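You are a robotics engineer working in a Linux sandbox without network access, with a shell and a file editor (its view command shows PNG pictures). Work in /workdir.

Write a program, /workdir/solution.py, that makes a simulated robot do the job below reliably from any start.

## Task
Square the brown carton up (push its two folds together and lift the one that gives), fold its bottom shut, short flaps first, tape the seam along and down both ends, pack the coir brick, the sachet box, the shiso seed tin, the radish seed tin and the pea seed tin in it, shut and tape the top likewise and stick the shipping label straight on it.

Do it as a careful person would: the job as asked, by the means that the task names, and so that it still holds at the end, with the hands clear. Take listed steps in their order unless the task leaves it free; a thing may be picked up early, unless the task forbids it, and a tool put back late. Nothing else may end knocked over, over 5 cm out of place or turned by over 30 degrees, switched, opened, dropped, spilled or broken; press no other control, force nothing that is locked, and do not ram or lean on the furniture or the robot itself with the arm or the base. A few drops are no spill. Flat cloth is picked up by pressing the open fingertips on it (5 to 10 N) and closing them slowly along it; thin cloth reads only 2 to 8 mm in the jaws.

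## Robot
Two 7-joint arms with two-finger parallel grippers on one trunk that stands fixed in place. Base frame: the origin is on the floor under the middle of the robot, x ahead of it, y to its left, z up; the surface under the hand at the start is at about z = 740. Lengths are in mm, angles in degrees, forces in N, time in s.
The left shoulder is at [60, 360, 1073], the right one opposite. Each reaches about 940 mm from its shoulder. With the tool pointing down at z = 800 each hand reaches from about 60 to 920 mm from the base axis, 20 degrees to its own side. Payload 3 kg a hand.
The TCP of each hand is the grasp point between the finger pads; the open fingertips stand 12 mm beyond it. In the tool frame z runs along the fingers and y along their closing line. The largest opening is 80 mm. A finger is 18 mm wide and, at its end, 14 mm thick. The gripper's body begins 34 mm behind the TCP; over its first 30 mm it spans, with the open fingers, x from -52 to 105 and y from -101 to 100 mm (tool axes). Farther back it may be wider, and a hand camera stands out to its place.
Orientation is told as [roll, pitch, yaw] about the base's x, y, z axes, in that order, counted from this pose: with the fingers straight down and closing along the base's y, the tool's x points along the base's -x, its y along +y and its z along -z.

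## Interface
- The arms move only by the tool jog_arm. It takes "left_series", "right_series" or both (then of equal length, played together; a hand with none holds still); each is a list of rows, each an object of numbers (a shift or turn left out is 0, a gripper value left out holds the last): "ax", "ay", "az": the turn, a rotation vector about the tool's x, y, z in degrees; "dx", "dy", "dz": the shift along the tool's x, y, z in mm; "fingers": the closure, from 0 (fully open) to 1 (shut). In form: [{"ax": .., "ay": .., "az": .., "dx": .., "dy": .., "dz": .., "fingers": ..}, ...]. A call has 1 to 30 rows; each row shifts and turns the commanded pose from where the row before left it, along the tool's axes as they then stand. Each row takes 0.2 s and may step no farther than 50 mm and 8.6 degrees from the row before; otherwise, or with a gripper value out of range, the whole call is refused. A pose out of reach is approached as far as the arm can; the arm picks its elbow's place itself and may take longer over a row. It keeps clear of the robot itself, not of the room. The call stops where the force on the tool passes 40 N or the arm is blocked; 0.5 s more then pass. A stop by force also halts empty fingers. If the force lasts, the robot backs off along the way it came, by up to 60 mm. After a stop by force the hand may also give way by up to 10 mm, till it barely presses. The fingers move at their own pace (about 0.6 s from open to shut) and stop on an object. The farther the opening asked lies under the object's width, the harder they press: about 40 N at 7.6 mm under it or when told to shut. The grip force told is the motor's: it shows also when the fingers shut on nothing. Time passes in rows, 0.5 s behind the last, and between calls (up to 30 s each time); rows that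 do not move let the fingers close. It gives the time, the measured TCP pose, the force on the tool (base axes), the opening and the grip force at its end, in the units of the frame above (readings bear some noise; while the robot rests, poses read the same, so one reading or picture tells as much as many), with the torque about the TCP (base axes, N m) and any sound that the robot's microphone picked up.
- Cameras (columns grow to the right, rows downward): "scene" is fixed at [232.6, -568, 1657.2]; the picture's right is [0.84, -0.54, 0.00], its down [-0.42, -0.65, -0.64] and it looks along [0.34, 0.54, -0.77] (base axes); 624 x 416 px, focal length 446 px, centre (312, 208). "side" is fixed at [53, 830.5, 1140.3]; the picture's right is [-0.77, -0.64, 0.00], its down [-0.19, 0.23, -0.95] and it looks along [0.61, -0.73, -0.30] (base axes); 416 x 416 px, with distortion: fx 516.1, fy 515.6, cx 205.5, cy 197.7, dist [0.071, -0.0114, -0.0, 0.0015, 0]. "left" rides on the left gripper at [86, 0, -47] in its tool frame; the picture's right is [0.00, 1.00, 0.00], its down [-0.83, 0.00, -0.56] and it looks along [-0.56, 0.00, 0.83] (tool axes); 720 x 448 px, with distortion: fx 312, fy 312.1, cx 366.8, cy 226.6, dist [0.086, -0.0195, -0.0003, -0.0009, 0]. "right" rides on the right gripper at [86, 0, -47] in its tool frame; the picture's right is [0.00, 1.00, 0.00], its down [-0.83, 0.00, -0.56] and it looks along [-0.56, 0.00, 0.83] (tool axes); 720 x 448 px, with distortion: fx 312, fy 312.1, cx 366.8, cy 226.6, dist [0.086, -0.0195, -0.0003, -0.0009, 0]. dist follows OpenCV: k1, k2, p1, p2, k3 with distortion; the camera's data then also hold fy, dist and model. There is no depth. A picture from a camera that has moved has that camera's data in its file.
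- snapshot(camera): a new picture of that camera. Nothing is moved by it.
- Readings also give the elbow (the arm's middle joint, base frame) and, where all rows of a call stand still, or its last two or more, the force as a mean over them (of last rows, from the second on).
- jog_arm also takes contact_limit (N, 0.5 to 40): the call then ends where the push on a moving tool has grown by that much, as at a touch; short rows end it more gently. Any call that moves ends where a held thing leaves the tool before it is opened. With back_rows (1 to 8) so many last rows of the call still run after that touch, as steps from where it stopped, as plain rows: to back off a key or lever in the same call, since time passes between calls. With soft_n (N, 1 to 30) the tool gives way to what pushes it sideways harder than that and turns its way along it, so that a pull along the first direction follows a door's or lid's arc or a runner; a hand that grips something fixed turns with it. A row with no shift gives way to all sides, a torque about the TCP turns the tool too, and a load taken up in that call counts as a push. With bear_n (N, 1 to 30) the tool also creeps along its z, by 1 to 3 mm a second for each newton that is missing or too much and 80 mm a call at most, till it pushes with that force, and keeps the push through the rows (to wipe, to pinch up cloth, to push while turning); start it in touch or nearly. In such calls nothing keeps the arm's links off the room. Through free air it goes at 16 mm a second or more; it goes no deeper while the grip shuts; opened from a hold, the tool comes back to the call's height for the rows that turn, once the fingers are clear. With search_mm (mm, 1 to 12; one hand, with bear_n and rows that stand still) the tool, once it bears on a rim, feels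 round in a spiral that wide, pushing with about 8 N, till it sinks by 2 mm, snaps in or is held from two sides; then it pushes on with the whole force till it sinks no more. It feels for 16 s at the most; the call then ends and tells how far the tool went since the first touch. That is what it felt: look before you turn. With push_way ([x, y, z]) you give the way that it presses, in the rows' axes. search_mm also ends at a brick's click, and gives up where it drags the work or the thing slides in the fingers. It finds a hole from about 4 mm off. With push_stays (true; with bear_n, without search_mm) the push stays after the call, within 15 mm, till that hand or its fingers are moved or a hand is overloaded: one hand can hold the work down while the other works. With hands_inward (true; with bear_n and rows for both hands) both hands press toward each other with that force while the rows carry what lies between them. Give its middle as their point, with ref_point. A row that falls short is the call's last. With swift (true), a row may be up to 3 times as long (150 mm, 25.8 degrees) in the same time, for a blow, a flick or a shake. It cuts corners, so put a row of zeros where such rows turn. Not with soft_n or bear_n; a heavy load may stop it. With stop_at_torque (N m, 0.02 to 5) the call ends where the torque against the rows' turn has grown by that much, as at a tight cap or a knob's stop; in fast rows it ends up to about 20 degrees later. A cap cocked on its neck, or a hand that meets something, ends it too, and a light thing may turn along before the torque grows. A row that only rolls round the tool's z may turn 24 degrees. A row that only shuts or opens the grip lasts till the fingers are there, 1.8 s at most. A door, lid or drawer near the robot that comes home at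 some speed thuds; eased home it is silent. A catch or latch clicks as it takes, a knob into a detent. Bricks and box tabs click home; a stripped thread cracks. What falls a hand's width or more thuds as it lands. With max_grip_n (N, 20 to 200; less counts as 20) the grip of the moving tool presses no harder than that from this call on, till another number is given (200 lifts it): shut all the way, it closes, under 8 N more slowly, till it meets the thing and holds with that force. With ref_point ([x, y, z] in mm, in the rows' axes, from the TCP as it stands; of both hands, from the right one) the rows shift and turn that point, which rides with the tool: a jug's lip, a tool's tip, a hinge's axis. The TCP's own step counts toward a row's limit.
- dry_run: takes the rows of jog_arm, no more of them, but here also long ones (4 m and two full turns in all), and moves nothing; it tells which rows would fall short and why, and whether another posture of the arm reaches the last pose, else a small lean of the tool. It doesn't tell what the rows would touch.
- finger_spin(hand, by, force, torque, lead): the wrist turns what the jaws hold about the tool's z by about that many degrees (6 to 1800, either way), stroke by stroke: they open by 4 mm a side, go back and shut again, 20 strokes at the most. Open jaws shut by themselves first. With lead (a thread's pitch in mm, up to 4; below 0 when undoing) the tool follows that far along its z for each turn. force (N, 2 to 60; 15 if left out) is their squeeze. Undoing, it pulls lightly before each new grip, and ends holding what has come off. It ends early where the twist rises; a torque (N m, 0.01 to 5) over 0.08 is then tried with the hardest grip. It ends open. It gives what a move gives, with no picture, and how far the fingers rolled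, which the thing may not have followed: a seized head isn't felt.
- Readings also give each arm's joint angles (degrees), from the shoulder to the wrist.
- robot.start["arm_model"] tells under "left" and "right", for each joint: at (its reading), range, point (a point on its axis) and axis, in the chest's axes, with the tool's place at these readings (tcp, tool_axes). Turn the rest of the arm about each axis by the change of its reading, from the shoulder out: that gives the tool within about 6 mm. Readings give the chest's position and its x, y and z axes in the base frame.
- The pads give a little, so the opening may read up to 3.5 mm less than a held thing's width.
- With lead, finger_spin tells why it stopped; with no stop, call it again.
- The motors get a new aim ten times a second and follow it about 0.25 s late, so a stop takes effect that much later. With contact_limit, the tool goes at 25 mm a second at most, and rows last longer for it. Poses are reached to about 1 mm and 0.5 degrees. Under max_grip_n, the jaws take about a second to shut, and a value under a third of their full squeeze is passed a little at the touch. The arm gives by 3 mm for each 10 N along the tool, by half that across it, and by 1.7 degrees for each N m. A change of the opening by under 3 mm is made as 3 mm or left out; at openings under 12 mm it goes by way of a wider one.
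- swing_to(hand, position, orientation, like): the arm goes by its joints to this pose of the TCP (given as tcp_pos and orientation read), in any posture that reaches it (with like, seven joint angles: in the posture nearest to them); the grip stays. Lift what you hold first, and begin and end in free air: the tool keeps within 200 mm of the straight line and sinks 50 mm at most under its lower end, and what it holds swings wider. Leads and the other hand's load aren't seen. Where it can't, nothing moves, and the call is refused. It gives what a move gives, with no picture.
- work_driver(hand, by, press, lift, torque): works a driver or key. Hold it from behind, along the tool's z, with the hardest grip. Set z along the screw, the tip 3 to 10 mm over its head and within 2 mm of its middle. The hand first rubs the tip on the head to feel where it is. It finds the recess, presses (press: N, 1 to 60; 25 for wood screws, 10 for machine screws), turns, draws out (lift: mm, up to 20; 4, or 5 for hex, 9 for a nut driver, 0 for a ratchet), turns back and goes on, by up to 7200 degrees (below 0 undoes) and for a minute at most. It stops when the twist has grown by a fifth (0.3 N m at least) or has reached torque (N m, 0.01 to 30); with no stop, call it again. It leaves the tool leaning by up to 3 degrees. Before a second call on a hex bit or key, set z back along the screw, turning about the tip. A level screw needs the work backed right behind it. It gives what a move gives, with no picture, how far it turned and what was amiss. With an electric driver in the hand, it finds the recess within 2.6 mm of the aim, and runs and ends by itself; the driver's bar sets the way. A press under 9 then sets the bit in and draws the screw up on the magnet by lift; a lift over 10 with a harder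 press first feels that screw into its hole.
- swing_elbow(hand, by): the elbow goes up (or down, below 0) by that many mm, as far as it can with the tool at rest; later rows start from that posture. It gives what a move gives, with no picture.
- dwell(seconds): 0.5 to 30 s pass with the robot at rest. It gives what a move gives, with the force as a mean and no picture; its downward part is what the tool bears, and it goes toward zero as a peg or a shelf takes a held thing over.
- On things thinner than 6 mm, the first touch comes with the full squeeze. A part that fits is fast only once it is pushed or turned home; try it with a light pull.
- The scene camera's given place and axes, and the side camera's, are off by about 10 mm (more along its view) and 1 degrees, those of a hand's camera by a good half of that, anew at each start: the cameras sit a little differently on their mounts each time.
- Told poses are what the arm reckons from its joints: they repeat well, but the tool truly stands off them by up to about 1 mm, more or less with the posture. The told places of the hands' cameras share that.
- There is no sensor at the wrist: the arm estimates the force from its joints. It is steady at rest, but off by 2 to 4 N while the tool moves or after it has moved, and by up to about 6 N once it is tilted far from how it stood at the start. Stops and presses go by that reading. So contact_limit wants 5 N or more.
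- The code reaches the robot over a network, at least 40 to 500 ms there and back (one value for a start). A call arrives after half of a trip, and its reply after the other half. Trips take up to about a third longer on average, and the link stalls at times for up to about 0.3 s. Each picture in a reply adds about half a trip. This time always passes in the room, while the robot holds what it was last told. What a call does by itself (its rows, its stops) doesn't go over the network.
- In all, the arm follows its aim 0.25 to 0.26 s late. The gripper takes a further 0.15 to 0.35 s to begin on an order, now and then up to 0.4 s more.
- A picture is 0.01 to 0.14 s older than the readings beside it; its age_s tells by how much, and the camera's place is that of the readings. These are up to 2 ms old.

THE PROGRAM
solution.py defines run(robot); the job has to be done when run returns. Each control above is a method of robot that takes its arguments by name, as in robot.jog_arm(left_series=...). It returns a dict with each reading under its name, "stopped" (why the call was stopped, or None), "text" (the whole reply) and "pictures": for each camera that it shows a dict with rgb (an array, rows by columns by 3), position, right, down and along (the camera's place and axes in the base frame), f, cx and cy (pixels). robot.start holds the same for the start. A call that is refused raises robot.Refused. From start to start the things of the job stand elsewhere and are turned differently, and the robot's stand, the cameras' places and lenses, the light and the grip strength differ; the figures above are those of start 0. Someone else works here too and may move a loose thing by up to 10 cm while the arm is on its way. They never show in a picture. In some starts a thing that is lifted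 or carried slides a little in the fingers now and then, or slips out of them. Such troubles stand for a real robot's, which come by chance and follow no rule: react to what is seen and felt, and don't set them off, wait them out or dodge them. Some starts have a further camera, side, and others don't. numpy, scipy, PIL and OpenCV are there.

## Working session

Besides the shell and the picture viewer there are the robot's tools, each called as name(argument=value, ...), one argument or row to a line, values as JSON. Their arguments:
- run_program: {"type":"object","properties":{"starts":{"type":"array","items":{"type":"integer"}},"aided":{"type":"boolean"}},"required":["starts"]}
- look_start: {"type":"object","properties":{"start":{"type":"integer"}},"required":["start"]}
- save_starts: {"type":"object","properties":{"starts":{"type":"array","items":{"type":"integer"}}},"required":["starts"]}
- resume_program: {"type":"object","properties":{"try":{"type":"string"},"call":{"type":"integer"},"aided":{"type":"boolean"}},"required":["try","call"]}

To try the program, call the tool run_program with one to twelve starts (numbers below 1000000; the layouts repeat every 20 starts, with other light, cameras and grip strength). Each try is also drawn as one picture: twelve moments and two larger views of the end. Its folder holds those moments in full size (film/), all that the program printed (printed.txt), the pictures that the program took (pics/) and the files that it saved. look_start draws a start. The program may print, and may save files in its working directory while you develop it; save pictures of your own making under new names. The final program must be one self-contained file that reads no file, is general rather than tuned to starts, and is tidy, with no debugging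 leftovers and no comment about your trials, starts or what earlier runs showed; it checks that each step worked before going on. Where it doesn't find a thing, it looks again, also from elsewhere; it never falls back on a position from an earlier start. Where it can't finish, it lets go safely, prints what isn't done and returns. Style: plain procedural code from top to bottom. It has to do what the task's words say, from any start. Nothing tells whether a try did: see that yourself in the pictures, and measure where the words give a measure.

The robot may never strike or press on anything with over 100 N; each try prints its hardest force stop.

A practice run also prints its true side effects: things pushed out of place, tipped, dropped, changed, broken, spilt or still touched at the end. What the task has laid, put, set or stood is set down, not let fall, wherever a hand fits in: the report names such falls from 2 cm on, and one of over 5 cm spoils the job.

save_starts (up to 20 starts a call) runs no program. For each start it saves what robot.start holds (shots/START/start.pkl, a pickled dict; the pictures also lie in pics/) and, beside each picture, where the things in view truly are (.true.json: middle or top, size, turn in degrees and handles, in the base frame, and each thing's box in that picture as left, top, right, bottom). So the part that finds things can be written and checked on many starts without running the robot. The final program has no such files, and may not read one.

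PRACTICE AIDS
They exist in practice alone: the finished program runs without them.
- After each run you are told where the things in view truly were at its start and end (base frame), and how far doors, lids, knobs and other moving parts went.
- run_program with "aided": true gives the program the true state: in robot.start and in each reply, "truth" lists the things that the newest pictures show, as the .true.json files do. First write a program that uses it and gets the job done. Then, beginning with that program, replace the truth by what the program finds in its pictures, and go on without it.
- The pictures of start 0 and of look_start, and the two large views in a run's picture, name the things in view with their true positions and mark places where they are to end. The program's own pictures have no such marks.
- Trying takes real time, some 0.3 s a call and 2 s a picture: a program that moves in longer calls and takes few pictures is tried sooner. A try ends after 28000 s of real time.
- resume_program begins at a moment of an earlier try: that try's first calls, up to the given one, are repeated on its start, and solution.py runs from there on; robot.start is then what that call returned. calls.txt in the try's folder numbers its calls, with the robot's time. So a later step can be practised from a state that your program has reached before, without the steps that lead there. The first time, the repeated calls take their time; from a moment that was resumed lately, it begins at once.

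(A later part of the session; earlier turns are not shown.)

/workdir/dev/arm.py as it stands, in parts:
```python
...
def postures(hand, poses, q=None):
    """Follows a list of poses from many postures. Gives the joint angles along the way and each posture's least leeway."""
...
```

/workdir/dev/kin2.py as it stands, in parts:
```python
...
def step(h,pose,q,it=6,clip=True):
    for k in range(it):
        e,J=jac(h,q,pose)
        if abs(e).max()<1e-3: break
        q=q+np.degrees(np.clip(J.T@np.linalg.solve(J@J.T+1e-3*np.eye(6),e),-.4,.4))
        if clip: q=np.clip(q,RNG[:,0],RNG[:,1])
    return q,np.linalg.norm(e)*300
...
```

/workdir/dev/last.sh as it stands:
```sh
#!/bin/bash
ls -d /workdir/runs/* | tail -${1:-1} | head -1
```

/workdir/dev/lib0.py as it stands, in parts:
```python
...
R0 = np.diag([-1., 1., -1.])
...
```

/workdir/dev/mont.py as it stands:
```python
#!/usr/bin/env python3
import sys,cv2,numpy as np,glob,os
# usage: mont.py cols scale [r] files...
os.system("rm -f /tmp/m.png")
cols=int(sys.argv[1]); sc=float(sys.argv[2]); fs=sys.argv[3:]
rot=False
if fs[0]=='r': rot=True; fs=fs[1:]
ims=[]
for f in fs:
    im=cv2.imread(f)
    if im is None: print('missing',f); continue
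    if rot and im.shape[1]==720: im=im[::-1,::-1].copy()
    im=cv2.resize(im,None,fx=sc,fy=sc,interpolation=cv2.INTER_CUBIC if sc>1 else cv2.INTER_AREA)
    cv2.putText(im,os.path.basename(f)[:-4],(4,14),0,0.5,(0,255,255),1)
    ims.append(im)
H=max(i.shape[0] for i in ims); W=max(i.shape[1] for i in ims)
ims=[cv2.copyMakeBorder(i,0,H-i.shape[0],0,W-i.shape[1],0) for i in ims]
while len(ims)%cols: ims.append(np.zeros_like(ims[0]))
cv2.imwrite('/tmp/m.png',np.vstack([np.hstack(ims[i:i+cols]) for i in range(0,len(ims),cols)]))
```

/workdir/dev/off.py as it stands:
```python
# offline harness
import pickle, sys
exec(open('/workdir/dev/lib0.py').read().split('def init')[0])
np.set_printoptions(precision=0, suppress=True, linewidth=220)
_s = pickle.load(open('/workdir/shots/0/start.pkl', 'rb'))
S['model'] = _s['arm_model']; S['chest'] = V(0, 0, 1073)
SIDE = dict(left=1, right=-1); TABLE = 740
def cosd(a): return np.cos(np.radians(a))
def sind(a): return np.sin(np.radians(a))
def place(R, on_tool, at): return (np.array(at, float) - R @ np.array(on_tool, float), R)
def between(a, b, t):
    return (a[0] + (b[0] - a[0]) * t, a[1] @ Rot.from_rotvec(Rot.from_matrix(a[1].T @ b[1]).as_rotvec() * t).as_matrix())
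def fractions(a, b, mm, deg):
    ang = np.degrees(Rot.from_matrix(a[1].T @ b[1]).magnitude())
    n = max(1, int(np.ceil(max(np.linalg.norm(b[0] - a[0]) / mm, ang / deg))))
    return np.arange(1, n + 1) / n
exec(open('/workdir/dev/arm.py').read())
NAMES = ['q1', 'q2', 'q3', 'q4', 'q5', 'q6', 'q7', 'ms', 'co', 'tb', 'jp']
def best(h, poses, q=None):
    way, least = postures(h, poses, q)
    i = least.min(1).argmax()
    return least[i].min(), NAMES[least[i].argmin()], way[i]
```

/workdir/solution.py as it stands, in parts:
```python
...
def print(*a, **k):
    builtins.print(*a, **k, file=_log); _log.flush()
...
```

View /tmp/m.png

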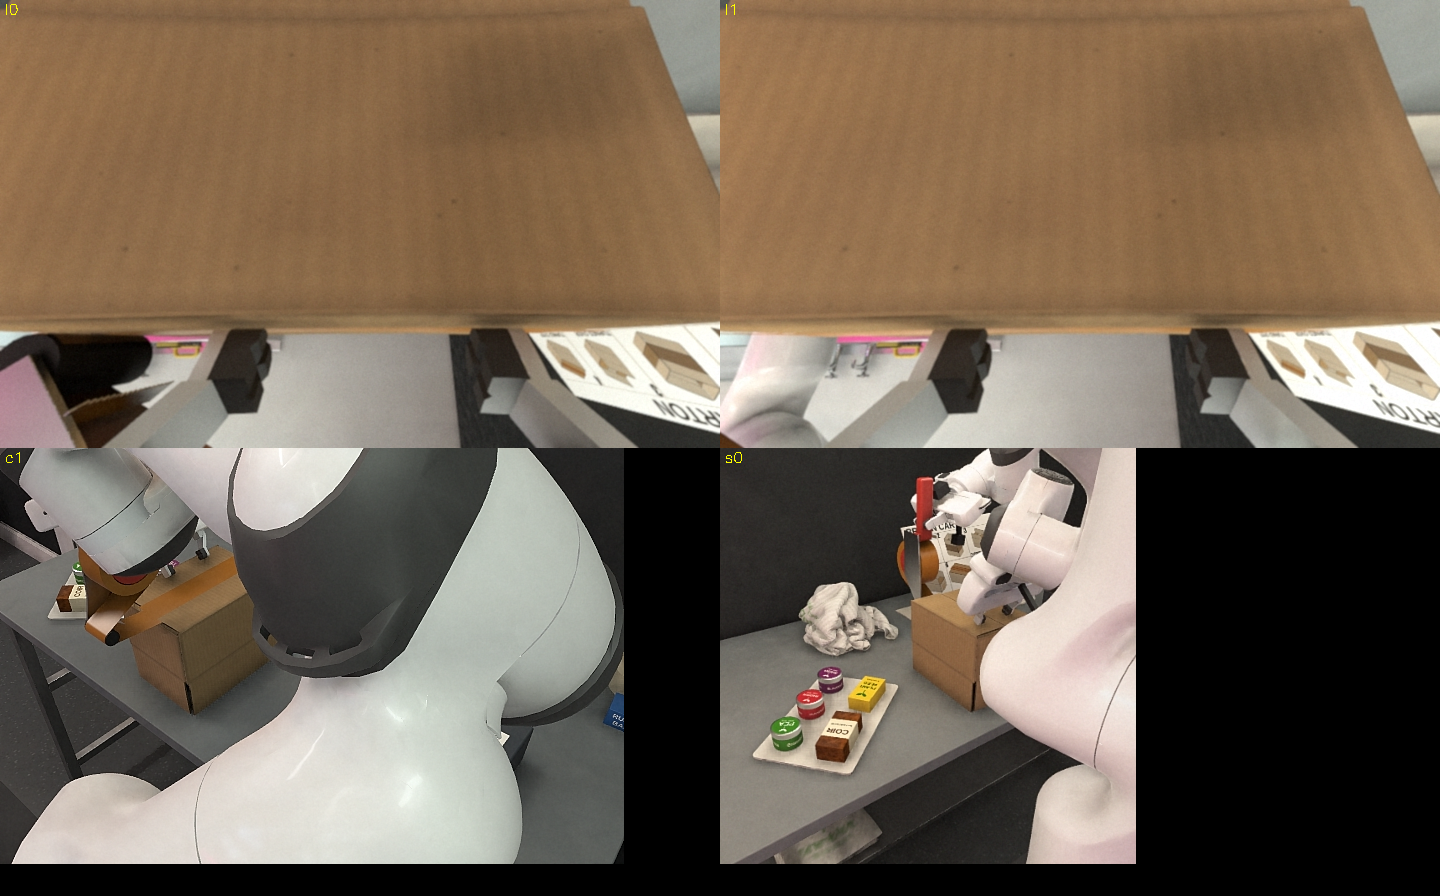

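```bash
mkdir -p /workdir/dev/src; cd /workdir/dev/src; cat > core.py <<'EOF'
"""Makes up a flat carton, tapes its bottom, packs five goods in it, tapes its top and labels it."""
import cv2
import numpy as np
from scipy.optimize import least_squares
from scipy.spatial.transform import Rotation as Rot

TABLE = 740.0
HANDS = ('left', 'right')
SIDE = {'left': 1, 'right': -1}
DOWN = np.diag([-1.0, 1.0, -1.0])  # tool axes with the fingers straight down

S = {}  # the robot, its latest reply, the commanded poses and what has been found


class Trouble(Exception):
    """A step did not work out."""


# ---------------------------------------------------------------- geometry

def V(*a):
    return np.array(a, float)


def unit(v):
    return np.array(v, float) / np.linalg.norm(v)


def sind(a):
    return np.sin(np.radians(a))


def cosd(a):
    return np.cos(np.radians(a))


def Rx(a):
    return Rot.from_euler('x', a, degrees=True).as_matrix()


def Ry(a):
    return Rot.from_euler('y', a, degrees=True).as_matrix()


def Rz(a):
    return Rot.from_euler('z', a, degrees=True).as_matrix()


def frame(z, x):
    """Axes with this z and with their x as near as can be to that one."""
    z = unit(z)
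    x = unit(x - z * np.dot(x, z))
    return np.column_stack([x, np.cross(z, x), z])


def place(R, on_tool, at):
    """The pose with tool axes R that puts a point of the tool at a place."""
    return at - R @ on_tool, R


def within(base, pose):
    """A pose given in the axes of another one, told in the base frame."""
    return base[0] + base[1] @ pose[0], base[1] @ pose[1]


def shifted(pose, by):
    return pose[0] + by, pose[1]


def turn_between(a, b):
    return Rot.from_matrix(a[1].T @ b[1]).as_rotvec()


def between(a, b, t):
    return a[0] + (b[0] - a[0]) * t, a[1] @ Rot.from_rotvec(turn_between(a, b) * t).as_matrix()


def fractions(a, b, mm, deg):
    """Even steps from pose a to pose b, none longer than mm or deg."""
    n = max(np.linalg.norm(b[0] - a[0]) / mm, np.degrees(np.linalg.norm(turn_between(a, b))) / deg, 1)
    return np.arange(1, np.ceil(n) + 1) / np.ceil(n)


# ---------------------------------------------------------------- moving

def act(control, **arguments):
    S['reply'] = getattr(S['robot'], control)(**arguments)
    return S['reply']


def pose_of(hand):
    turn = Rot.from_euler('xyz', S['reply'][hand + '_orientation'], degrees=True)
    return np.array(S['reply'][hand + '_tcp_pos'], float), turn.as_matrix() @ DOWN


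def force(hand):
    return np.array(S['reply'][hand + '_force'], float)


def width(hand):
    return S['reply'][hand + '_gripper_width']


def joints(hand):
    return np.array(S['reply'][hand + '_joint angles'], float)


def take_poses_as_read():
    for hand in HANDS:
        S[hand] = pose_of(hand)


def row(a, b):
    shift, turn = a[1].T @ (b[0] - a[0]), np.degrees(turn_between(a, b))
    return dict(zip(('dx', 'dy', 'dz', 'ax', 'ay', 'az'), map(float, [*shift, *turn])))


def move(ways, mm=40, deg=8, opening=None, **options):
    """Takes each hand in ways through its list of poses, all in step. Tells whether a touch ended the move."""
    rows = {hand: [] for hand in ways}
    ways = {hand: [S[hand]] + list(way) for hand, way in ways.items()}
    for i in range(1, min(map(len, ways.values()))):
        steps = max((fractions(way[i - 1], way[i], mm, deg) for way in ways.values()), key=len)
        for hand, way in ways.items():
            poses = [way[i - 1]] + [between(way[i - 1], way[i], t) for t in steps]
            rows[hand] += [row(a, b) for a, b in zip(poses, poses[1:])]
    if opening is not None:
        for hand in rows:
            rows[hand][0]['fingers'] = 1 - opening / 80
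    count = min(map(len, rows.values()))
    batch = int(np.ceil(count / np.ceil(count / 30)))
    for i in range(0, count, batch):
        stopped = act('jog_arm', **{hand + '_series': rows[hand][i:i + batch] for hand in rows}, **options)['stopped']
        S['heard'] += S['reply']['text']
        if stopped:
            for hand in ways:
                S[hand] = pose_of(hand)
            if 'contact_limit' in options:
                return True
            raise Trouble(stopped)
    for hand, way in ways.items():
        S[hand] = way[-1]
        if np.linalg.norm(pose_of(hand)[0] - way[-1][0]) > 20:
            take_poses_as_read()
            raise Trouble('the %s hand fell short of its aim' % hand)
    return False


def go(hand, *poses, **options):
    return move({hand: poses}, **options)


def both(pairs, **options):
    """Takes the two hands through a list of (left, right) poses."""
    return move(dict(zip(HANDS, zip(*pairs))), **options)


def nudge(hand, by, **options):
    return go(hand, shifted(S[hand], by), **options)


def set_opening(hands, opening):
    act('jog_arm', **{hand + '_series': [{'fingers': 1 - opening / 80}] for hand in hands})


def settle():
    act('jog_arm', left_series=[{}] * 3, right_series=[{}] * 3)


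def begin(robot):
    S.update(robot=robot, reply=robot.start, heard='', model=ARM_MODEL(robot), chest=V(*robot.start['chest position']))
    take_poses_as_read()
EOF
cp ../arm.py arm.py; cat >> arm.py <<'EOF'


def ready(hand, poses):
    """Brings a hand through free air to the first of these poses, in a posture from which it can follow them all."""
    now = joints(hand)
    direct = postures(hand, [S[hand]] + poses, now[None])[1].min()
    if direct < 14:
        way, least = postures(hand, poses)
        least = least.min(1)
        trace('ready', hand, 'direct %.0f best %.0f' % (direct, least.max()))
        if direct < min(least.max() - 2, 14):
            position, turn = poses[0][0], Rot.from_matrix(poses[0][1] @ DOWN).as_euler('xyz', degrees=True)
            merit = np.minimum(least, 22) - 0.015 * abs(way[:, 0] - now).sum(1)
            for i in np.argsort(-merit)[:25]:
                try:
                    act('swing_to', hand=hand, position=position.tolist(), orientation=turn.tolist(), like=way[i, 0].tolist())
                except S['robot'].Refused as e:
                    trace('refused', str(e)[:100])
                    continue
                trace('swung', now, '->', joints(hand), 'like', way[i, 0], 'leeway %.0f' % least[i])
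                S[hand] = pose_of(hand)
                if S['reply']['stopped']:
                    raise Trouble(S['reply']['stopped'])
                return
    go(hand, poses[0])


def ready_both(pairs):
    for hand, poses in zip(HANDS, zip(*pairs)):
        ready(hand, list(poses))
EOF
cat > dbg.py <<'EOF'


# ---------------------------------------------------------------- dev only
import pickle, builtins
np.set_printoptions(precision=1, suppress=True, linewidth=220)
_log = open('log.txt', 'w')
TR = {}
def ARM_MODEL(robot):
    return robot.start.get('arm_model') or pickle.load(open('/workdir/shots/0/start.pkl', 'rb'))['arm_model']
def trace(*a):
    builtins.print(*a, file=_log); _log.flush()
_act = act
NCALL = [0]
def act(control, **arguments):
    r = _act(control, **arguments); NCALL[0] += 1
    for t in r.get('truth') or []: TR[t['name']] = t
    ex = [l[:200] for l in r['text'].split('\n') if l and not l.startswith(('left_', 'right_', 'clock', 'chest', 'left joints', 'right joints', 'heard: rip'))]
    if ex and control != 'snapshot': trace('   #%d t=%.0f' % (NCALL[0], r['clock']), ex)
    return r
def T(name): return TR.get(name) or TR.get('brown carton ' + name)
def shot(cam, name=None):
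    try: r = act('snapshot', camera=cam)
    except S['robot'].Refused: return
    p = r['pictures'][cam]; p['truth'] = r.get('truth')
    if name:
        cv2.imwrite(name + '.png', p['rgb'][:, :, ::-1]); pickle.dump(p, open(name + '.pkl', 'wb'))
    return p
def fl(tag=''):
    seen = {x['name'] for x in S['reply'].get('truth', [])}
    c = T('brown carton') or dict(centre=None, yaw=None, tilt=None)
    flaps = ' '.join('%s%s=%.0f' % (n.split()[2][:2], n.split()[3][0].upper(), t['now']) for n, t in sorted(TR.items()) if n.endswith('flap') and abs(t['now']) > 1.5 and n in seen)
    walls = [t['now'] for n, t in TR.items() if n.endswith('wall') and n in seen]
    trace('%s #%d t=%.0f c=%s yaw %s tilt %s %s %s | FL%s FR%s' % (tag, NCALL[0], S['reply']['clock'], c['centre'], c['yaw'], c['tilt'], walls[:1], flaps, force('left'), force('right')))
def qs(tag=''):
    trace(tag, 'qL', joints('left').round(), 'qR', joints('right').round())
def parts():
    for t in S['reply'].get('truth', []):
        if 'carton' in t['name']: trace('   ', t['name'][13:], {k: v for k, v in t.items() if k in ('centre', 'top', 'yaw', 'tilt', 'now', 'pivot', 'axis', 'size')})
def names(): trace([t['name'] for t in S['reply'].get('truth', []) if 'carton' not in t['name']])
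EOF
cat > end.py <<'EOF'


def run(robot):
    begin(robot)
    for t in robot.start.get('truth') or []: TR[t['name']] = t
    try: trial()
    except Trouble as e:
        trace('TROUBLE', e); qs(); fl()
        for h in HANDS: trace(h, pose_of(h)[0], S['reply'][h + '_orientation'])
        for c in ('left', 'right', 'scene', 'side'): shot(c, 'stop_' + c)
EOF
cat > carry.py <<'EOF'


# ---------------------------------------------------------------- carrying the carton between both hands

HEADING = -47  # of the carton's length while it is worked on


def clamp(centre, heading, roll, tilt, gap=-2.5):
    """Both hands' poses with their fingertips gap mm off the long walls. At roll 0 the cameras are underneath."""
    pair = []
    for side in (1, -1):
        R = Rz(heading) @ Ry(roll) @ frame(V(0, -side * cosd(tilt), -sind(tilt)), V(0, 0, -1))
        pair.append(place(R, V(0, 0, 12), centre + Rz(heading) @ V(0, side * (78.5 + gap + 9 * sind(abs(tilt))), 0)))
    return pair


def clamp_way(stations):
    """Clamp poses in short steps through a list of (centre, heading, roll, tilt)."""
    way = []
    for a, b in zip(stations, stations[1:]):
        count = int(max(np.linalg.norm(b[0] - a[0]) / 20, *(abs(u - v) / 5 for u, v in zip(a[1:], b[1:])), 1))
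        way += [clamp(*(u + (v - u) * (k + 1) / count for u, v in zip(a, b))) for k in range(count)]
    return way
EOF
cat > t1.py <<'EOF'
def trial():
    shot('scene'); fl('start'); qs()
    c, spot = V(559, 103, 900), V(560, -40, 0)
    way = clamp_way([(c, 0, 90, 0), (c + V(0, 0, 60), 0, 90, 0), (c + V(20, -40, 50), 0, 180, 0), (spot + V(0, 0, 900), HEADING, 180, -45), (spot + V(0, 0, 875), HEADING, 180, -45)])
    pre = [clamp(c + V(0, 0, 150), 0, 90, 0, 80), clamp(c, 0, 90, 0, 20)]
    ready_both(pre + way); qs('ready')
    both(pre, opening=64)
    both([clamp(c, 0, 90, 0)], mm=4); settle(); shot('side'); fl('clamped')
    n = len(way)
    for k in range(4):
        both(way[n * k // 4:n * (k + 1) // 4], mm=20, deg=5); settle(); shot('side', 's%d' % k); fl('way'); qs()
    for z in (870, 866, 863, 860):
        both([clamp(spot + V(0, 0, z), HEADING, 180, -45)], mm=3); settle(); fl('z %d' % z)
    both([clamp(spot + V(0, 0, z), HEADING, 180, -45, 25)], mm=5); shot('side', 's4'); fl('open'); shot('scene', 'c0'); parts()
EOF
cat > ../mk2.sh <<'EOF'
#!/bin/bash
cd /workdir/dev/src; f=""; for a in core dbg arm "$@" end; do f="$f $a.py"; done; cat $f > /workdir/solution.py; python3 -m py_compile /workdir/solution.py && echo ok
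EOF
chmod +x ../mk2.sh; ../mk2.sh carry t1; python3 -c "
import pickle; s=pickle.load(open('/workdir/shots/0/start.pkl','rb')); print(s.keys())"
```

```text
ok
dict_keys(['stopped', 'text', 'clock', 'left_tcp_pos', 'left_orientation', 'left_force', 'left_torque', 'left_gripper_width', 'left_grasp_force', 'left_joint angles', 'left_elbow', 'right_tcp_pos', 'right_orientation', 'right_force', 'right_torque', 'right_gripper_width', 'right_grasp_force', 'right_joint angles', 'right_elbow', 'chest position', 'chest axes', 'pictures', 'arm_model'])
```

resume_program(
  try="020_start16",
  call=28,
  aided=true,
)

```text
start 16: the program crashed; ended at 48 s after 1 calls; force stops 0; side effects: none; picture: runs/043_start16/film.png
truly, at the start (base frame, mm): brown carton middle [560.0, 105.0, 742.0], turned -90.0 degrees; coir brick middle [514.0, 429.0, 763.0], turned 44.0 degrees; brown carton inside top [515.0, 105.0, 818.0], turned -90.0 degrees; sachet box middle [606.0, 323.0, 761.0], turned 37.0 degrees; shiso seed tin middle [691.0, 368.0, 766.0], turned 33.0 degrees; radish seed tin middle [631.0, 438.0, 766.0], turned 43.0 degrees; pea seed tin middle [571.0, 507.0, 766.0], turned 53.0 degrees; shipping label middle [622.0, -400.0, 815.0], turned -90.0 degrees; brown carton back bottom flap middle [471.0, -45.0, 751.0], turned to 0.0 degrees (shut 90.0, open 0.0); brown carton right bottom flap middle [475.0, -80.0, 744.0], turned to -0.0 degrees (shut 90.0, open 0.0); brown carton back wall middle [560.0, -45.0, 751.0], turned to 178.0 degrees (shut 90.0, open 0.0); brown carton right wall middle [560.0, -80.0, 744.0], turned to 2.0 degrees (shut 90.0, open 0.0); picking board middle [595.0, 406.0, 743.0], turned 41.0 degrees; brown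 carton back top flap middle [649.0, -45.0, 751.0], turned to 0.0 degrees (shut 90.0, open 0.0); brown carton right top flap middle [645.0, -80.0, 744.0], turned to -0.0 degrees (shut 90.0, open 0.0); brown carton front bottom flap middle [471.0, 105.0, 742.0], turned to 0.0 degrees (shut 90.0, open 0.0)
truly, at the end (base frame, mm): brown carton middle [559.0, 175.0, 852.0], turned -90.0 degrees; coir brick middle [514.0, 429.0, 763.0], turned 44.0 degrees; brown carton inside top [514.0, 99.0, 864.0], turned -90.0 degrees; sachet box middle [606.0, 323.0, 761.0], turned 37.0 degrees; shiso seed tin middle [691.0, 368.0, 766.0], turned 33.0 degrees; radish seed tin middle [631.0, 438.0, 766.0], turned 43.0 degrees; pea seed tin middle [571.0, 507.0, 766.0], turned 53.0 degrees; shipping label middle [622.0, -400.0, 815.0], turned -90.0 degrees; brown carton left wall middle [559.0, 116.0, 962.0], turned to 80.4 degrees (shut 90.0, open 0.0); brown carton left top flap middle [644.0, 116.0, 962.0], turned to 0.0 degrees (shut 90.0, open 0.0); brown carton left bottom flap middle [474.0, 116.0, 962.0], turned to 0.0 degrees (shut 90.0, open 0.0); brown carton back wall middle [559.0, 21.0, 852.0], turned to 99.6 degrees (shut 90.0, open 0.0); red tape gun middle [606.0, -253.0, 769.0], turned 10.0 degrees; brown carton back top flap middle [648.0, 21.0, 852.0], turned to 0.0 degrees (shut 90.0, open 0.0); brown carton back bottom flap middle [470.0, 21.0, 852.0], turned to 0.0 degrees (shut 90.0, open 0.0); brown carton front top flap middle [648.0, 175.0, 852.0], turned to 0.0 degrees (shut 90.0, open 0.0)
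truly, parts that move: brown carton back bottom flap turns from 90 (shut) to 0 (open) degrees: 0 at the start, 0 to 0 on the way, 0 at the end; brown carton right bottom flap turns from 90 (shut) to 0 (open) degrees: -0 at the start, -0 to 0.1 on the way, 0.1 at the end; brown carton back wall turns from 90 (shut) to 0 (open) degrees: 178 at the start, 45 to 178 on the way, 99.6 at the end; brown carton right wall turns from 90 (shut) to 0 (open) degrees: 2 at the start, 2 to 135 on the way, 80.4 at the end; brown carton back top flap turns from 90 (shut) to 0 (open) degrees: 0 at the start, 0 to 0 on the way, 0 at the end; brown carton right top flap turns from 90 (shut) to 0 (open) degrees: -0 at the start, -0 to 0.1 on the way, 0.1 at the end; brown carton front bottom flap turns from 90 (shut) to 0 (open) degrees: 0 at the start, 0 to 0 on the way, 0 at the end; brown carton left wall turns from 90 (shut) to 0 (open) degrees: 2 at the start, 2 to 135 on the way, 80.4 at the end
Traceback (most recent call last):
  File "solution.py", line 348, in run
    try: trial()
         ~~~~~^^
  File "solution.py", line 330, in trial
    shot('scene'); fl('start'); qs()
                   ~~^^^^^^^^^
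  File "solution.py", line 205, in fl
    trace('%s #%d t=%.0f c=%s yaw %s tilt %s %s %s | FL%s FR%s' % (tag, NCALL[0], S['reply']['clock'], c['centre'], c['yaw'], c['tilt'], walls[:1], flaps, force('left'), force('right')))
                                                                                  ~~~~~~~~~~^^^^^^^^^
KeyError: 'clock'
```

```bash
cd /workdir/dev; d=$(./last.sh); echo $d; cat $d/log.txt | cut -c1-260; cat $d/printed.txt | tail -5
```

```text
/workdir/runs/043_start16
                   ~~^^^^^^^^^
  File "solution.py", line 205, in fl
    trace('%s #%d t=%.0f c=%s yaw %s tilt %s %s %s | FL%s FR%s' % (tag, NCALL[0], S['reply']['clock'], c['centre'], c['yaw'], c['tilt'], walls[:1], flaps, force('left'), force('right')))
                                                                                  ~~~~~~~~~~^^^^^^^^^
KeyError: 'clock'
```

```bash
cd /workdir/dev/src; python3 - <<'EOF'
s=open('dbg.py').read()
s=s.replace("""    try: r = act('snapshot', camera=cam)
    except S['robot'].Refused: return
""","""    try: r = S['robot'].snapshot(camera=cam); NCALL[0] += 1
    except S['robot'].Refused: return
    for t in r.get('truth') or []: TR[t['name']] = t
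    S['reply']['truth'] = r.get('truth') or []
""")
open('dbg.py','w').write(s)
EOF
../mk2.sh carry t1
```

```text
ok
```

resume_program(
  try="020_start16",
  call=28,
  aided=true,
)

```text
start 16: the program ran to its end; ended at 93 s after 28 calls; force stops 1, the hardest at 40 N; side effects: kit carton is still touched; kit carton back is still touched; kit carton back bottom is still touched; kit carton front bottom is still touched; picture: runs/044_start16/film.png
truly, at the start (base frame, mm): brown carton middle [560.0, 105.0, 742.0], turned -90.0 degrees; coir brick middle [514.0, 429.0, 763.0], turned 44.0 degrees; brown carton inside top [515.0, 105.0, 818.0], turned -90.0 degrees; sachet box middle [606.0, 323.0, 761.0], turned 37.0 degrees; shiso seed tin middle [691.0, 368.0, 766.0], turned 33.0 degrees; radish seed tin middle [631.0, 438.0, 766.0], turned 43.0 degrees; pea seed tin middle [571.0, 507.0, 766.0], turned 53.0 degrees; shipping label middle [622.0, -400.0, 815.0], turned -90.0 degrees; brown carton back bottom flap middle [471.0, -45.0, 751.0], turned to 0.0 degrees (shut 90.0, open 0.0); brown carton right bottom flap middle [475.0, -80.0, 744.0], turned to -0.0 degrees (shut 90.0, open 0.0); brown carton back wall middle [560.0, -45.0, 751.0], turned to 178.0 degrees (shut 90.0, open 0.0); brown carton right wall middle [560.0, -80.0, 744.0], turned to 2.0 degrees (shut 90.0, open 0.0); picking board middle [595.0, 406.0, 743.0], turned 41.0 degrees; brown carton back top flap middle [649.0, -45.0, 751.0], turned to 0.0 degrees (shut 90.0, open 0.0); brown carton right top flap middle [645.0, -80.0, 744.0], turned to -0.0 degrees (shut 90.0, open 0.0); brown carton front bottom flap middle [471.0, 105.0, 742.0], turned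 to 0.0 degrees (shut 90.0, open 0.0)
truly, at the end (base frame, mm): brown carton middle [606.0, 23.0, 866.0], turned 133.0 degrees; coir brick middle [514.0, 429.0, 763.0], turned 44.0 degrees; brown carton inside top [550.0, -29.0, 911.0], turned 133.0 degrees; sachet box middle [606.0, 323.0, 761.0], turned 37.0 degrees; shiso seed tin middle [691.0, 368.0, 766.0], turned 33.0 degrees; radish seed tin middle [631.0, 438.0, 766.0], turned 43.0 degrees; pea seed tin middle [571.0, 507.0, 766.0], turned 53.0 degrees; shipping label middle [622.0, -400.0, 815.0], turned -90.0 degrees; brown carton back wall middle [470.0, -48.0, 866.0], turned to 105.8 degrees (shut 90.0, open 0.0); brown carton front bottom flap middle [606.0, 23.0, 955.0], turned to 0.4 degrees (shut 90.0, open 0.0); brown carton back bottom flap middle [470.0, -49.0, 955.0], turned to -1.8 degrees (shut 90.0, open 0.0); brown carton front top flap middle [606.0, 23.0, 778.0], turned to 1.0 degrees (shut 90.0, open 0.0); brown carton left wall middle [614.0, -94.0, 866.0], turned to 74.2 degrees (shut 90.0, open 0.0); brown carton back top flap middle [470.0, -48.0, 778.0], turned to -0.6 degrees (shut 90.0, open 0.0); brown carton left bottom flap middle [614.0, -94.0, 951.0], turned to 0.1 degrees (shut 90.0, open 0.0); brown carton left top flap middle [614.0, -94.0, 781.0], turned to 0.0 degrees (shut 90.0, open 0.0)
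truly, parts that move: brown carton back bottom flap turns from 90 (shut) to 0 (open) degrees: 0 at the start, -2.1 to 0 on the way, -1.8 at the end; brown carton right bottom flap turns from 90 (shut) to 0 (open) degrees: -0 at the start, -0 to -0 on the way, -0 at the end; brown carton back wall turns from 90 (shut) to 0 (open) degrees: 178 at the start, 89.7 to 178 on the way, 105.8 at the end; brown carton right wall turns from 90 (shut) to 0 (open) degrees: 2 at the start, 2 to 90.3 on the way, 90.1 at the end; brown carton back top flap turns from 90 (shut) to 0 (open) degrees: 0 at the start, -0.8 to 0.9 on the way, -0.6 at the end; brown carton right top flap turns from 90 (shut) to 0 (open) degrees: -0 at the start, -0 to -0 on the way, -0 at the end; brown carton front bottom flap turns from 90 (shut) to 0 (open) degrees: 0 at the start, 0 to 0.9 on the way, 0.4 at the end; brown carton left wall turns from 90 (shut) to 0 (open) degrees: 80.4 at the start, 74 to 90.3 on the way, 74.2 at the end
```

```bash
cd /workdir/dev; d=$(./last.sh); echo $d; cat $d/log.txt | cut -c1-260; cat $d/printed.txt | tail -5
```

```text
/workdir/runs/044_start16
start #1 t=48 c=[559.0, 175.0, 852.0] yaw -90.0 tilt 80 [80.4]  | FL[ 1.7 -0.9 -0.2] FR[0.7 0.  0.5]
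 qL [  8.  -2.   7. 126. -16.  61. -66.] qR [ -32.   14.   50.  133.   40.   34. -106.]
ready right direct 1 best 25
swung [ -31.7   13.8   49.6  133.3   39.6   34.1 -106.2] -> [-108.6  -25.1  115.1  130.1  111.5  101.5  -47.4] like [-110.7  -23.5  117.6  129.9  110.2  100.1  -47.9] leeway 23
ready qL [-12.  13.  -3. 127.  79. 100. -51.] qR [-109.  -25.  115.  130.  112.  102.  -47.]
clamped #7 t=62 c=[559.0, 179.0, 853.0] yaw -89.0 tilt 90 [89.9]  | FL[-0.3  5.7  3.2] FR[ 0.1 -7.1  4. ]
way #10 t=67 c=[548.0, 170.0, 912.0] yaw -180.0 tilt 90 [90.2]  | FL[-0.2  7.  -0.2] FR[-0.4 -4.4  1.5]
 qL [ -5.  24.   1. 127.  86.  91. -41.] qR [-116.  -38.  131.  124.  123.  101.  -32.]
way #13 t=72 c=[532.0, 153.0, 927.0] yaw -180.0 tilt 90 [90.1]  | FL[0.2 5.5 0.1] FR[-1.8 -5.4  0.6]
 qL [ -4.  25.   2. 126.  88.  90.  -1.] qR [-122.  -37.  135.  123.  120.  101.    6.]
way #16 t=77 c=[542.0, 125.0, 936.0] yaw 170.0 tilt 89 [90.2]  | FL[ 2.4  5.8 -0.5] FR[-0.7 -4.   1.4]
 qL [  1.  29.   3. 115.  78.  85.  36.] qR [-117.  -27.  132.  133.  119.   83.   34.]
way #19 t=83 c=[604.0, 22.0, 866.0] yaw 133.0 tilt 90 [74.0]  | FL[-0.6  2.2 14.4] FR[-0.2 -1.6 21.1]
 qL [20. 44.  1. 82. 40. 80. 46.] qR [-95. -14. 130. 141. 141.  21.  40.]
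z 870 #21 t=87 c=[605.0, 23.0, 866.0] yaw 133.0 tilt 90 [74.0]  | FL[-1.3  2.1 21. ] FR[-0.3 -1.4 28.6]
z 866 #23 t=90 c=[605.0, 23.0, 866.0] yaw 133.0 tilt 90 [74.0]  | FL[-0.8  3.2 27.4] FR[-0.5 -1.9 35.4]
   #24 t=91 ['stops so far: 1, the hardest at 40 N', 'stopped in row 1 (right hand): the force on the tool passed its limit at 40 N (the readings are from after the stop); the commanded pose is now the measured one']
TROUBLE stopped in row 1 (right hand): the force on the tool passed its limit at 40 N (the readings are from after the stop); the commanded pose is now the measured one
 qL [19. 45.  1. 81. 40. 81. 46.] qR [-96. -14. 130. 141. 143.  23.  37.]
 #24 t=91 c=[607.0, 24.0, 866.0] yaw 133.0 tilt 90 [74.2] baB=-2 | FL[-2.2  3.4 12.7] FR[-3.4  1.5 18. ]
left [630.7  22.4 891.3] [-1.8, 45.9, 41.7]
right [496.3 -99.8 889.3] [-0.2, 47.6, -137.0]
```

```bash
cd /workdir/dev; d=$(./last.sh); ./mont.py 3 1 $d/s0.png $d/s1.png $d/s2.png $d/s3.png $d/stop_scene.png $d/stop_left.png
```

```text
(no output)
```

View /tmp/m.png

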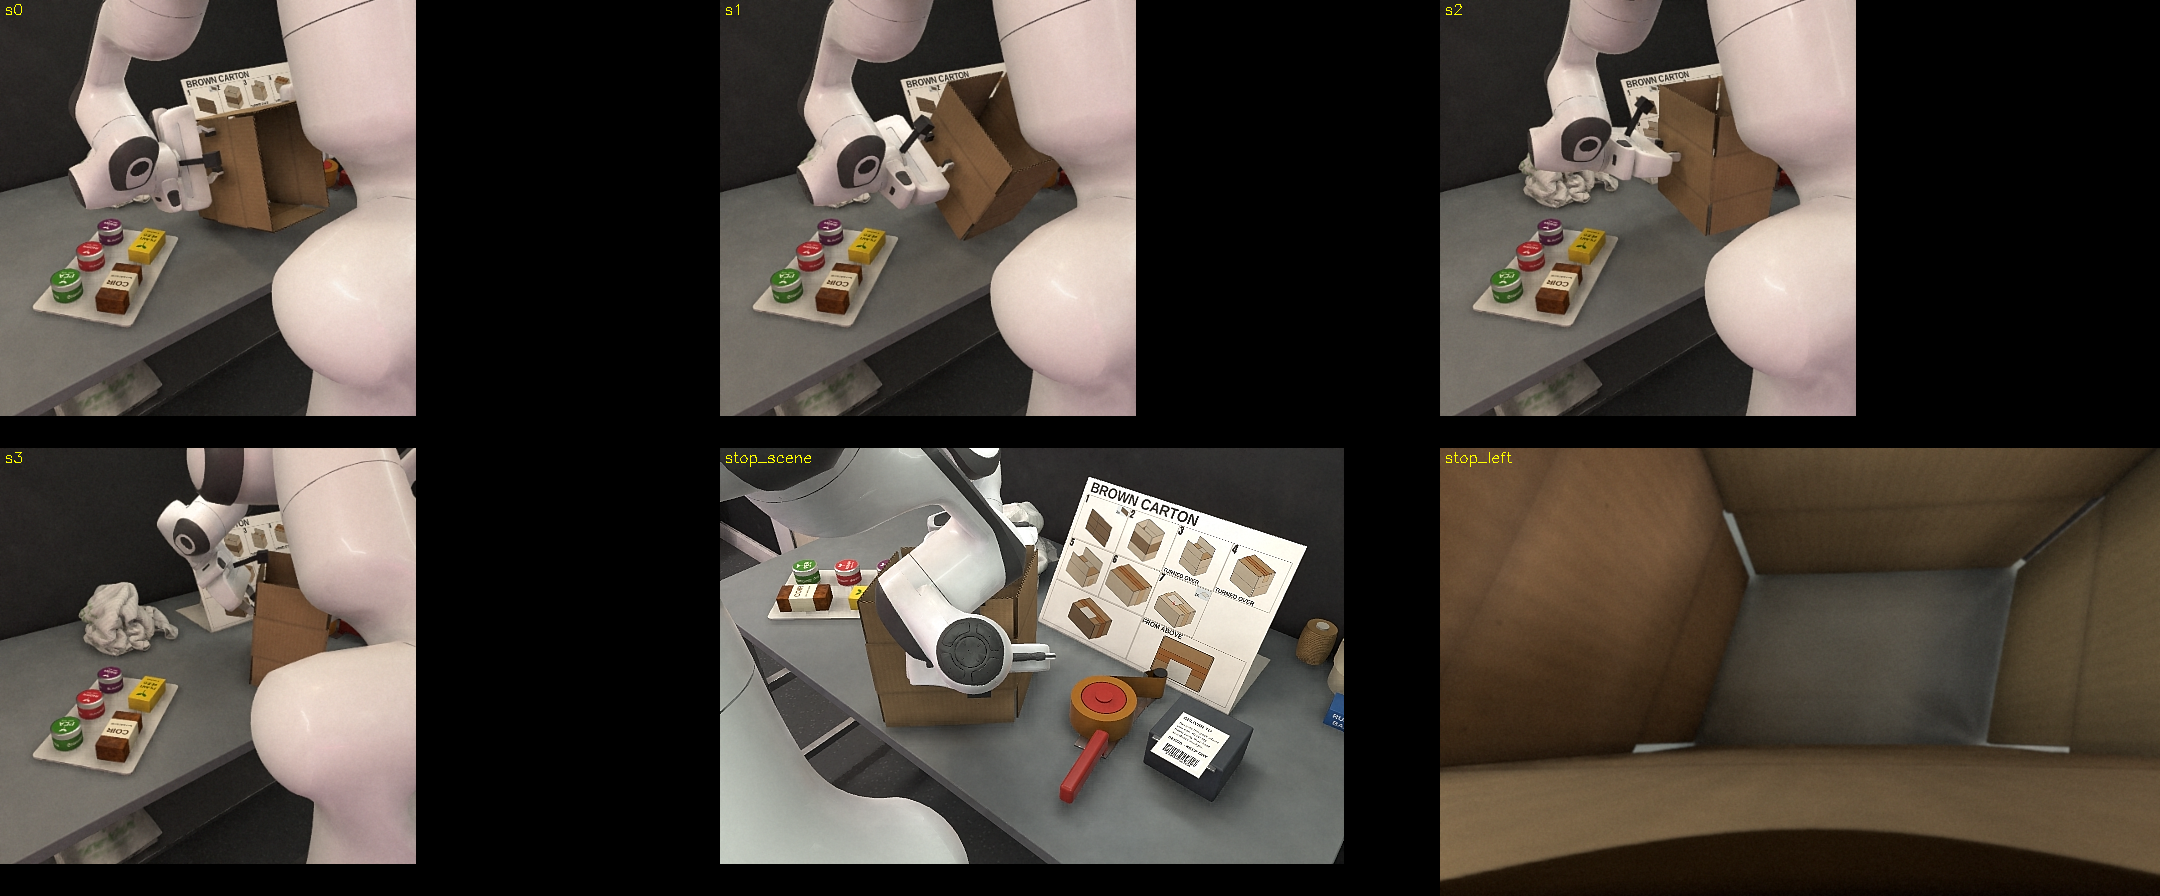

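```bash
cd /workdir/dev; cat > k6.py <<'EOF'
from off import *
ROLLER = V(141, -50, 0)
Gv = np.column_stack([V(0, 0, -1), V(1, 0, 0), V(0, -1, 0)])
def gp(g,o,psi,x,z,lean):
    G=Rz(psi)@Ry(-lean)@Gv
    return (V(*o,0)+Rz(psi)@V(x,0,z)+G@(V(g[0],-18,0)-ROLLER), G@Ry(-g[1])@Rz(180)@R0)
from multiprocessing import Pool
def job(a):
    g,psi,l0,l1=a; s='g %s psi %d %d %d: '%a
    for o in ((480,-40),(480,-100),(600,10),(560,-40),(560,-110)):
      for top in (919,847):
        P=[gp(g,o,psi,*a) for a in ((126,top-40,l0),(126,top,l0),(100,top+12,-20),(-60,top+12,10),(-114,top+12,40),(-126,top-10,l1),(-126,top-55,l1))]
        r=best('right',P)
        s+=' %3.0f/%s'%r[:2]
    return s+(' %s %s'%(r[2][0],r[2][-1]))
with Pool(2) as p:
    for s in p.map(job,[(g,psi,l0,l1) for g in ((-95,45),(-75,35)) for l0,l1 in ((-58,60),(-48,50)) for psi in (-20,-28,-35,-45)]): print(s)
EOF
OMP_NUM_THREADS=1 python3 k6.py
```

```text
g (-95, 45) psi -20 -58 60:  -99/jp -99/jp -99/jp -99/jp -99/jp -99/jp -99/jp -99/jp -99/jp -99/jp [-18. 106. -76.  14. 159. 101. -29.] [214. 127. -41. 165. 125.  48. -48.]
g (-95, 45) psi -28 -58 60:   21/q4  16/q4  14/q4  12/q2 -99/jp -99/jp -99/jp -99/jp -99/jp -99/jp [ -28.   76.   80.   20. -122.  -95. -140.] [  42.   91. -107.  -84. -154.  -98. -136.]
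g (-95, 45) psi -35 -58 60:   24/q4  18/q2  17/q4  14/q4 -99/jp -99/jp  27/q2 -41/q2 -99/jp -99/jp [ -53.   85.   51.   36. -147. -111. -182.] [ -27.  -77.  101.  125. -166.  -15. -172.]
g (-95, 45) psi -45 -58 60:   14/co  14/co  22/q4  13/q2  34/jp  25/q2  36/co  23/jp  28/q2  20/q2 [ 130.  -79. -115.   71.    4.   65.  -36.] [-37. -39. 107. 136. -73.  31.  75.]
g (-95, 45) psi -20 -48 50:   16/q4  17/q4   6/q4  12/q4 -99/jp -99/jp -99/jp -99/jp -99/jp -99/jp [-19.  76.  37.  30.  14.  98. -49.] [-139.  -15.  218.  166.   49.  -69.  -68.]
g (-95, 45) psi -28 -48 50:   22/q4  20/q2  14/q4  13/q4 -99/jp -99/jp -99/jp -99/jp -99/jp -99/jp [ -23.   99.   -2.   15. -117. -111. -196.] [ -15.  -44.   80.  148. -133.    6. -231.]
g (-95, 45) psi -35 -48 50:   26/q4  22/q4  19/q4  17/q4 -99/jp -99/jp  32/q4  18/q2  23/q1  17/q6 [ -1.  61. -14.  54.  72.  91. -61.] [-26. -52. 110. 152.  61. -16. -38.]
g (-95, 45) psi -45 -48 50:   28/q4  23/q2  23/q4  17/q2  34/jp  29/jp  37/q4  28/jp  30/q4  24/q2 [ 124.  -75. -110.   84.   -5.   55.  -34.] [ 18.   8.  51. 139. -99.  56.  78.]
g (-75, 35) psi -20 -58 60:   11/q2   7/q2  11/q4   6/q5 -99/jp -99/jp -99/jp -99/jp -99/jp -99/jp [-39. 140. 135.  93. -54.  45.  27.] [ -49.   77.   75.  173. -179.   82.   38.]
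g (-75, 35) psi -28 -58 60:   14/q4   7/q2  14/q4   7/ms -99/jp -99/jp   5/q2  -1/q2   6/q2 -99/jp [-23.  88.  57.  33.  13.  83. -41.] [-46. -48. 131. 160.  44. -54. -29.]
g (-75, 35) psi -35 -58 60:   17/q4   1/q2  18/q2  11/q1   4/ms  -2/q2  12/jp   2/q6  10/q6   3/ms [ 13.  72. -45.  59. 111. 103. -59.] [ 160.   88.  -69.  136.  152.    1. -113.]
g (-75, 35) psi -45 -58 60:    9/ms  -1/ms  15/ms   2/q2   2/q2  -4/co   9/q2  -0/ms  13/q2   2/ms [-157.  -67.  125.   82.  118.  106.  -65.] [-27. -88. 114. 137.  82.  -1. -40.]
g (-75, 35) psi -20 -48 50:   18/q4  11/q2  13/q4   7/q4 -99/jp -99/jp -99/jp -99/jp -99/jp -99/jp [ 14.  83. -62.  37. 126. 109. -57.] [ 182.  101.  -67.  164.  158.   36. -102.]
g (-75, 35) psi -28 -48 50:   12/q4   7/q2  17/q4  14/q4 -99/jp -99/jp  11/ms   5/q2  20/q4   4/q1 [-160.  -75.  122.   56.  118.  107.  -63.] [  -9.  -95.  107.  153.  149.   25. -101.]
g (-75, 35) psi -35 -48 50:   19/q4   6/ms  19/q4  16/ms   9/ms  -0/q2  11/q6   3/q6  15/q2   8/ms [-32.  59.  38.  75.  41.  62. -61.] [ -21.  -79.  104.  141.  154.    9. -118.]
g (-75, 35) psi -45 -48 50:   21/q2   2/ms  18/q4  12/ms   7/q2   7/q6  13/jp   3/ms  19/q6   2/ms [-148.  -62.  119.   92.  116.  102.  -72.] [-27. -90. 108. 136. 111.   9. -64.]
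```

```bash
cd /workdir/dev/src; cat > t1.py <<'EOF'
def trial():
    shot('scene'); fl('start'); qs()
    c, spot = V(559, 103, 900), V(560, -40, 0)
    end = spot + Rz(HEADING) @ V(47, 0, 0)
    way = clamp_way([(c, 0, -90, 0), (c + V(0, 0, 60), 0, -90, 0), (c + V(20, -40, 50), 0, 0, 0), (end + V(0, 0, 900), HEADING, 0, 42), (end + V(0, 0, 880), HEADING, 0, 42)])
    pre = [clamp(c + V(0, 0, 150), 0, -90, 0, 80), clamp(c, 0, -90, 0, 20)]
    ready_both(pre + way); qs('ready')
    both(pre, opening=64)
    both([clamp(c, 0, -90, 0)], mm=4); settle(); shot('side'); fl('clamped')
    n = len(way)
    for k in range(6):
        both(way[n * k // 6:n * (k + 1) // 6], mm=20, deg=5); settle(); shot('side', 's%d' % k); fl('way')
    qs()
    for z in (874, 870, 866, 863, 860):
        both([clamp(end + V(0, 0, z), HEADING, 0, 42)], mm=3); settle(); fl('z %d' % z)
    both([clamp(end + V(0, 0, z), HEADING, 0, 42, 25)], mm=5); shot('side', 's6'); fl('open'); shot('scene', 'c0'); parts()
EOF
../mk2.sh carry t1
```

```text
ok
```

resume_program(
  try="020_start16",
  call=28,
  aided=true,
)

```text
start 16: the program ran to its end; ended at 107 s after 38 calls; force stops 0; side effects: none; picture: runs/045_start16/film.png
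truly, at the start (base frame, mm): brown carton middle [560.0, 105.0, 742.0], turned -90.0 degrees; coir brick middle [514.0, 429.0, 763.0], turned 44.0 degrees; brown carton inside top [515.0, 105.0, 818.0], turned -90.0 degrees; sachet box middle [606.0, 323.0, 761.0], turned 37.0 degrees; shiso seed tin middle [691.0, 368.0, 766.0], turned 33.0 degrees; radish seed tin middle [631.0, 438.0, 766.0], turned 43.0 degrees; pea seed tin middle [571.0, 507.0, 766.0], turned 53.0 degrees; shipping label middle [622.0, -400.0, 815.0], turned -90.0 degrees; brown carton back bottom flap middle [471.0, -45.0, 751.0], turned to 0.0 degrees (shut 90.0, open 0.0); brown carton right bottom flap middle [475.0, -80.0, 744.0], turned to -0.0 degrees (shut 90.0, open 0.0); brown carton back wall middle [560.0, -45.0, 751.0], turned to 178.0 degrees (shut 90.0, open 0.0); brown carton right wall middle [560.0, -80.0, 744.0], turned to 2.0 degrees (shut 90.0, open 0.0); picking board middle [595.0, 406.0, 743.0], turned 41.0 degrees; brown carton back top flap middle [649.0, -45.0, 751.0], turned to 0.0 degrees (shut 90.0, open 0.0); brown carton right top flap middle [645.0, -80.0, 744.0], turned to -0.0 degrees (shut 90.0, open 0.0); brown carton front bottom flap middle [471.0, 105.0, 742.0], turned to 0.0 degrees (shut 90.0, open 0.0)
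truly, at the end (base frame, mm): brown carton middle [627.0, -4.0, 866.0], turned 133.0 degrees; coir brick middle [514.0, 429.0, 763.0], turned 44.0 degrees; sachet box middle [606.0, 323.0, 761.0], turned 37.0 degrees; shiso seed tin middle [691.0, 368.0, 766.0], turned 33.0 degrees; radish seed tin middle [631.0, 438.0, 766.0], turned 43.0 degrees; pea seed tin middle [571.0, 507.0, 766.0], turned 53.0 degrees; shipping label middle [622.0, -400.0, 815.0], turned -90.0 degrees; brown carton back wall middle [492.0, -78.0, 866.0], turned to 104.9 degrees (shut 90.0, open 0.0); brown carton front bottom flap middle [627.0, -4.0, 955.0], turned to 0.1 degrees (shut 90.0, open 0.0); brown carton front top flap middle [627.0, -4.0, 778.0], turned to -0.9 degrees (shut 90.0, open 0.0); brown carton back bottom flap middle [492.0, -78.0, 955.0], turned to 0.3 degrees (shut 90.0, open 0.0); brown carton back top flap middle [492.0, -78.0, 778.0], turned to -0.2 degrees (shut 90.0, open 0.0); brown carton left wall middle [636.0, -123.0, 866.0], turned to 75.1 degrees (shut 90.0, open 0.0); brown carton left bottom flap middle [636.0, -123.0, 951.0], turned to 0.0 degrees (shut 90.0, open 0.0); brown carton left top flap middle [636.0, -123.0, 782.0], turned to 0.0 degrees (shut 90.0, open 0.0); red tape gun middle [606.0, -253.0, 769.0], turned 10.0 degrees
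truly, parts that move: brown carton back bottom flap turns from 90 (shut) to 0 (open) degrees: 0 at the start, 0 to 0.3 on the way, 0.3 at the end; brown carton right bottom flap turns from 90 (shut) to 0 (open) degrees: -0 at the start, -0 to 0.1 on the way, 0.1 at the end; brown carton back wall turns from 90 (shut) to 0 (open) degrees: 178 at the start, 89.8 to 178 on the way, 104.9 at the end; brown carton right wall turns from 90 (shut) to 0 (open) degrees: 2 at the start, 2 to 90.2 on the way, 76.6 at the end; brown carton back top flap turns from 90 (shut) to 0 (open) degrees: 0 at the start, -0.2 to 0.1 on the way, -0.2 at the end; brown carton right top flap turns from 90 (shut) to 0 (open) degrees: -0 at the start, -0 to -0 on the way, -0 at the end; brown carton front bottom flap turns from 90 (shut) to 0 (open) degrees: 0 at the start, 0 to 0.1 on the way, 0.1 at the end; brown carton left wall turns from 90 (shut) to 0 (open) degrees: 80.4 at the start, 75.1 to 90.2 on the way, 75.1 at the end
```

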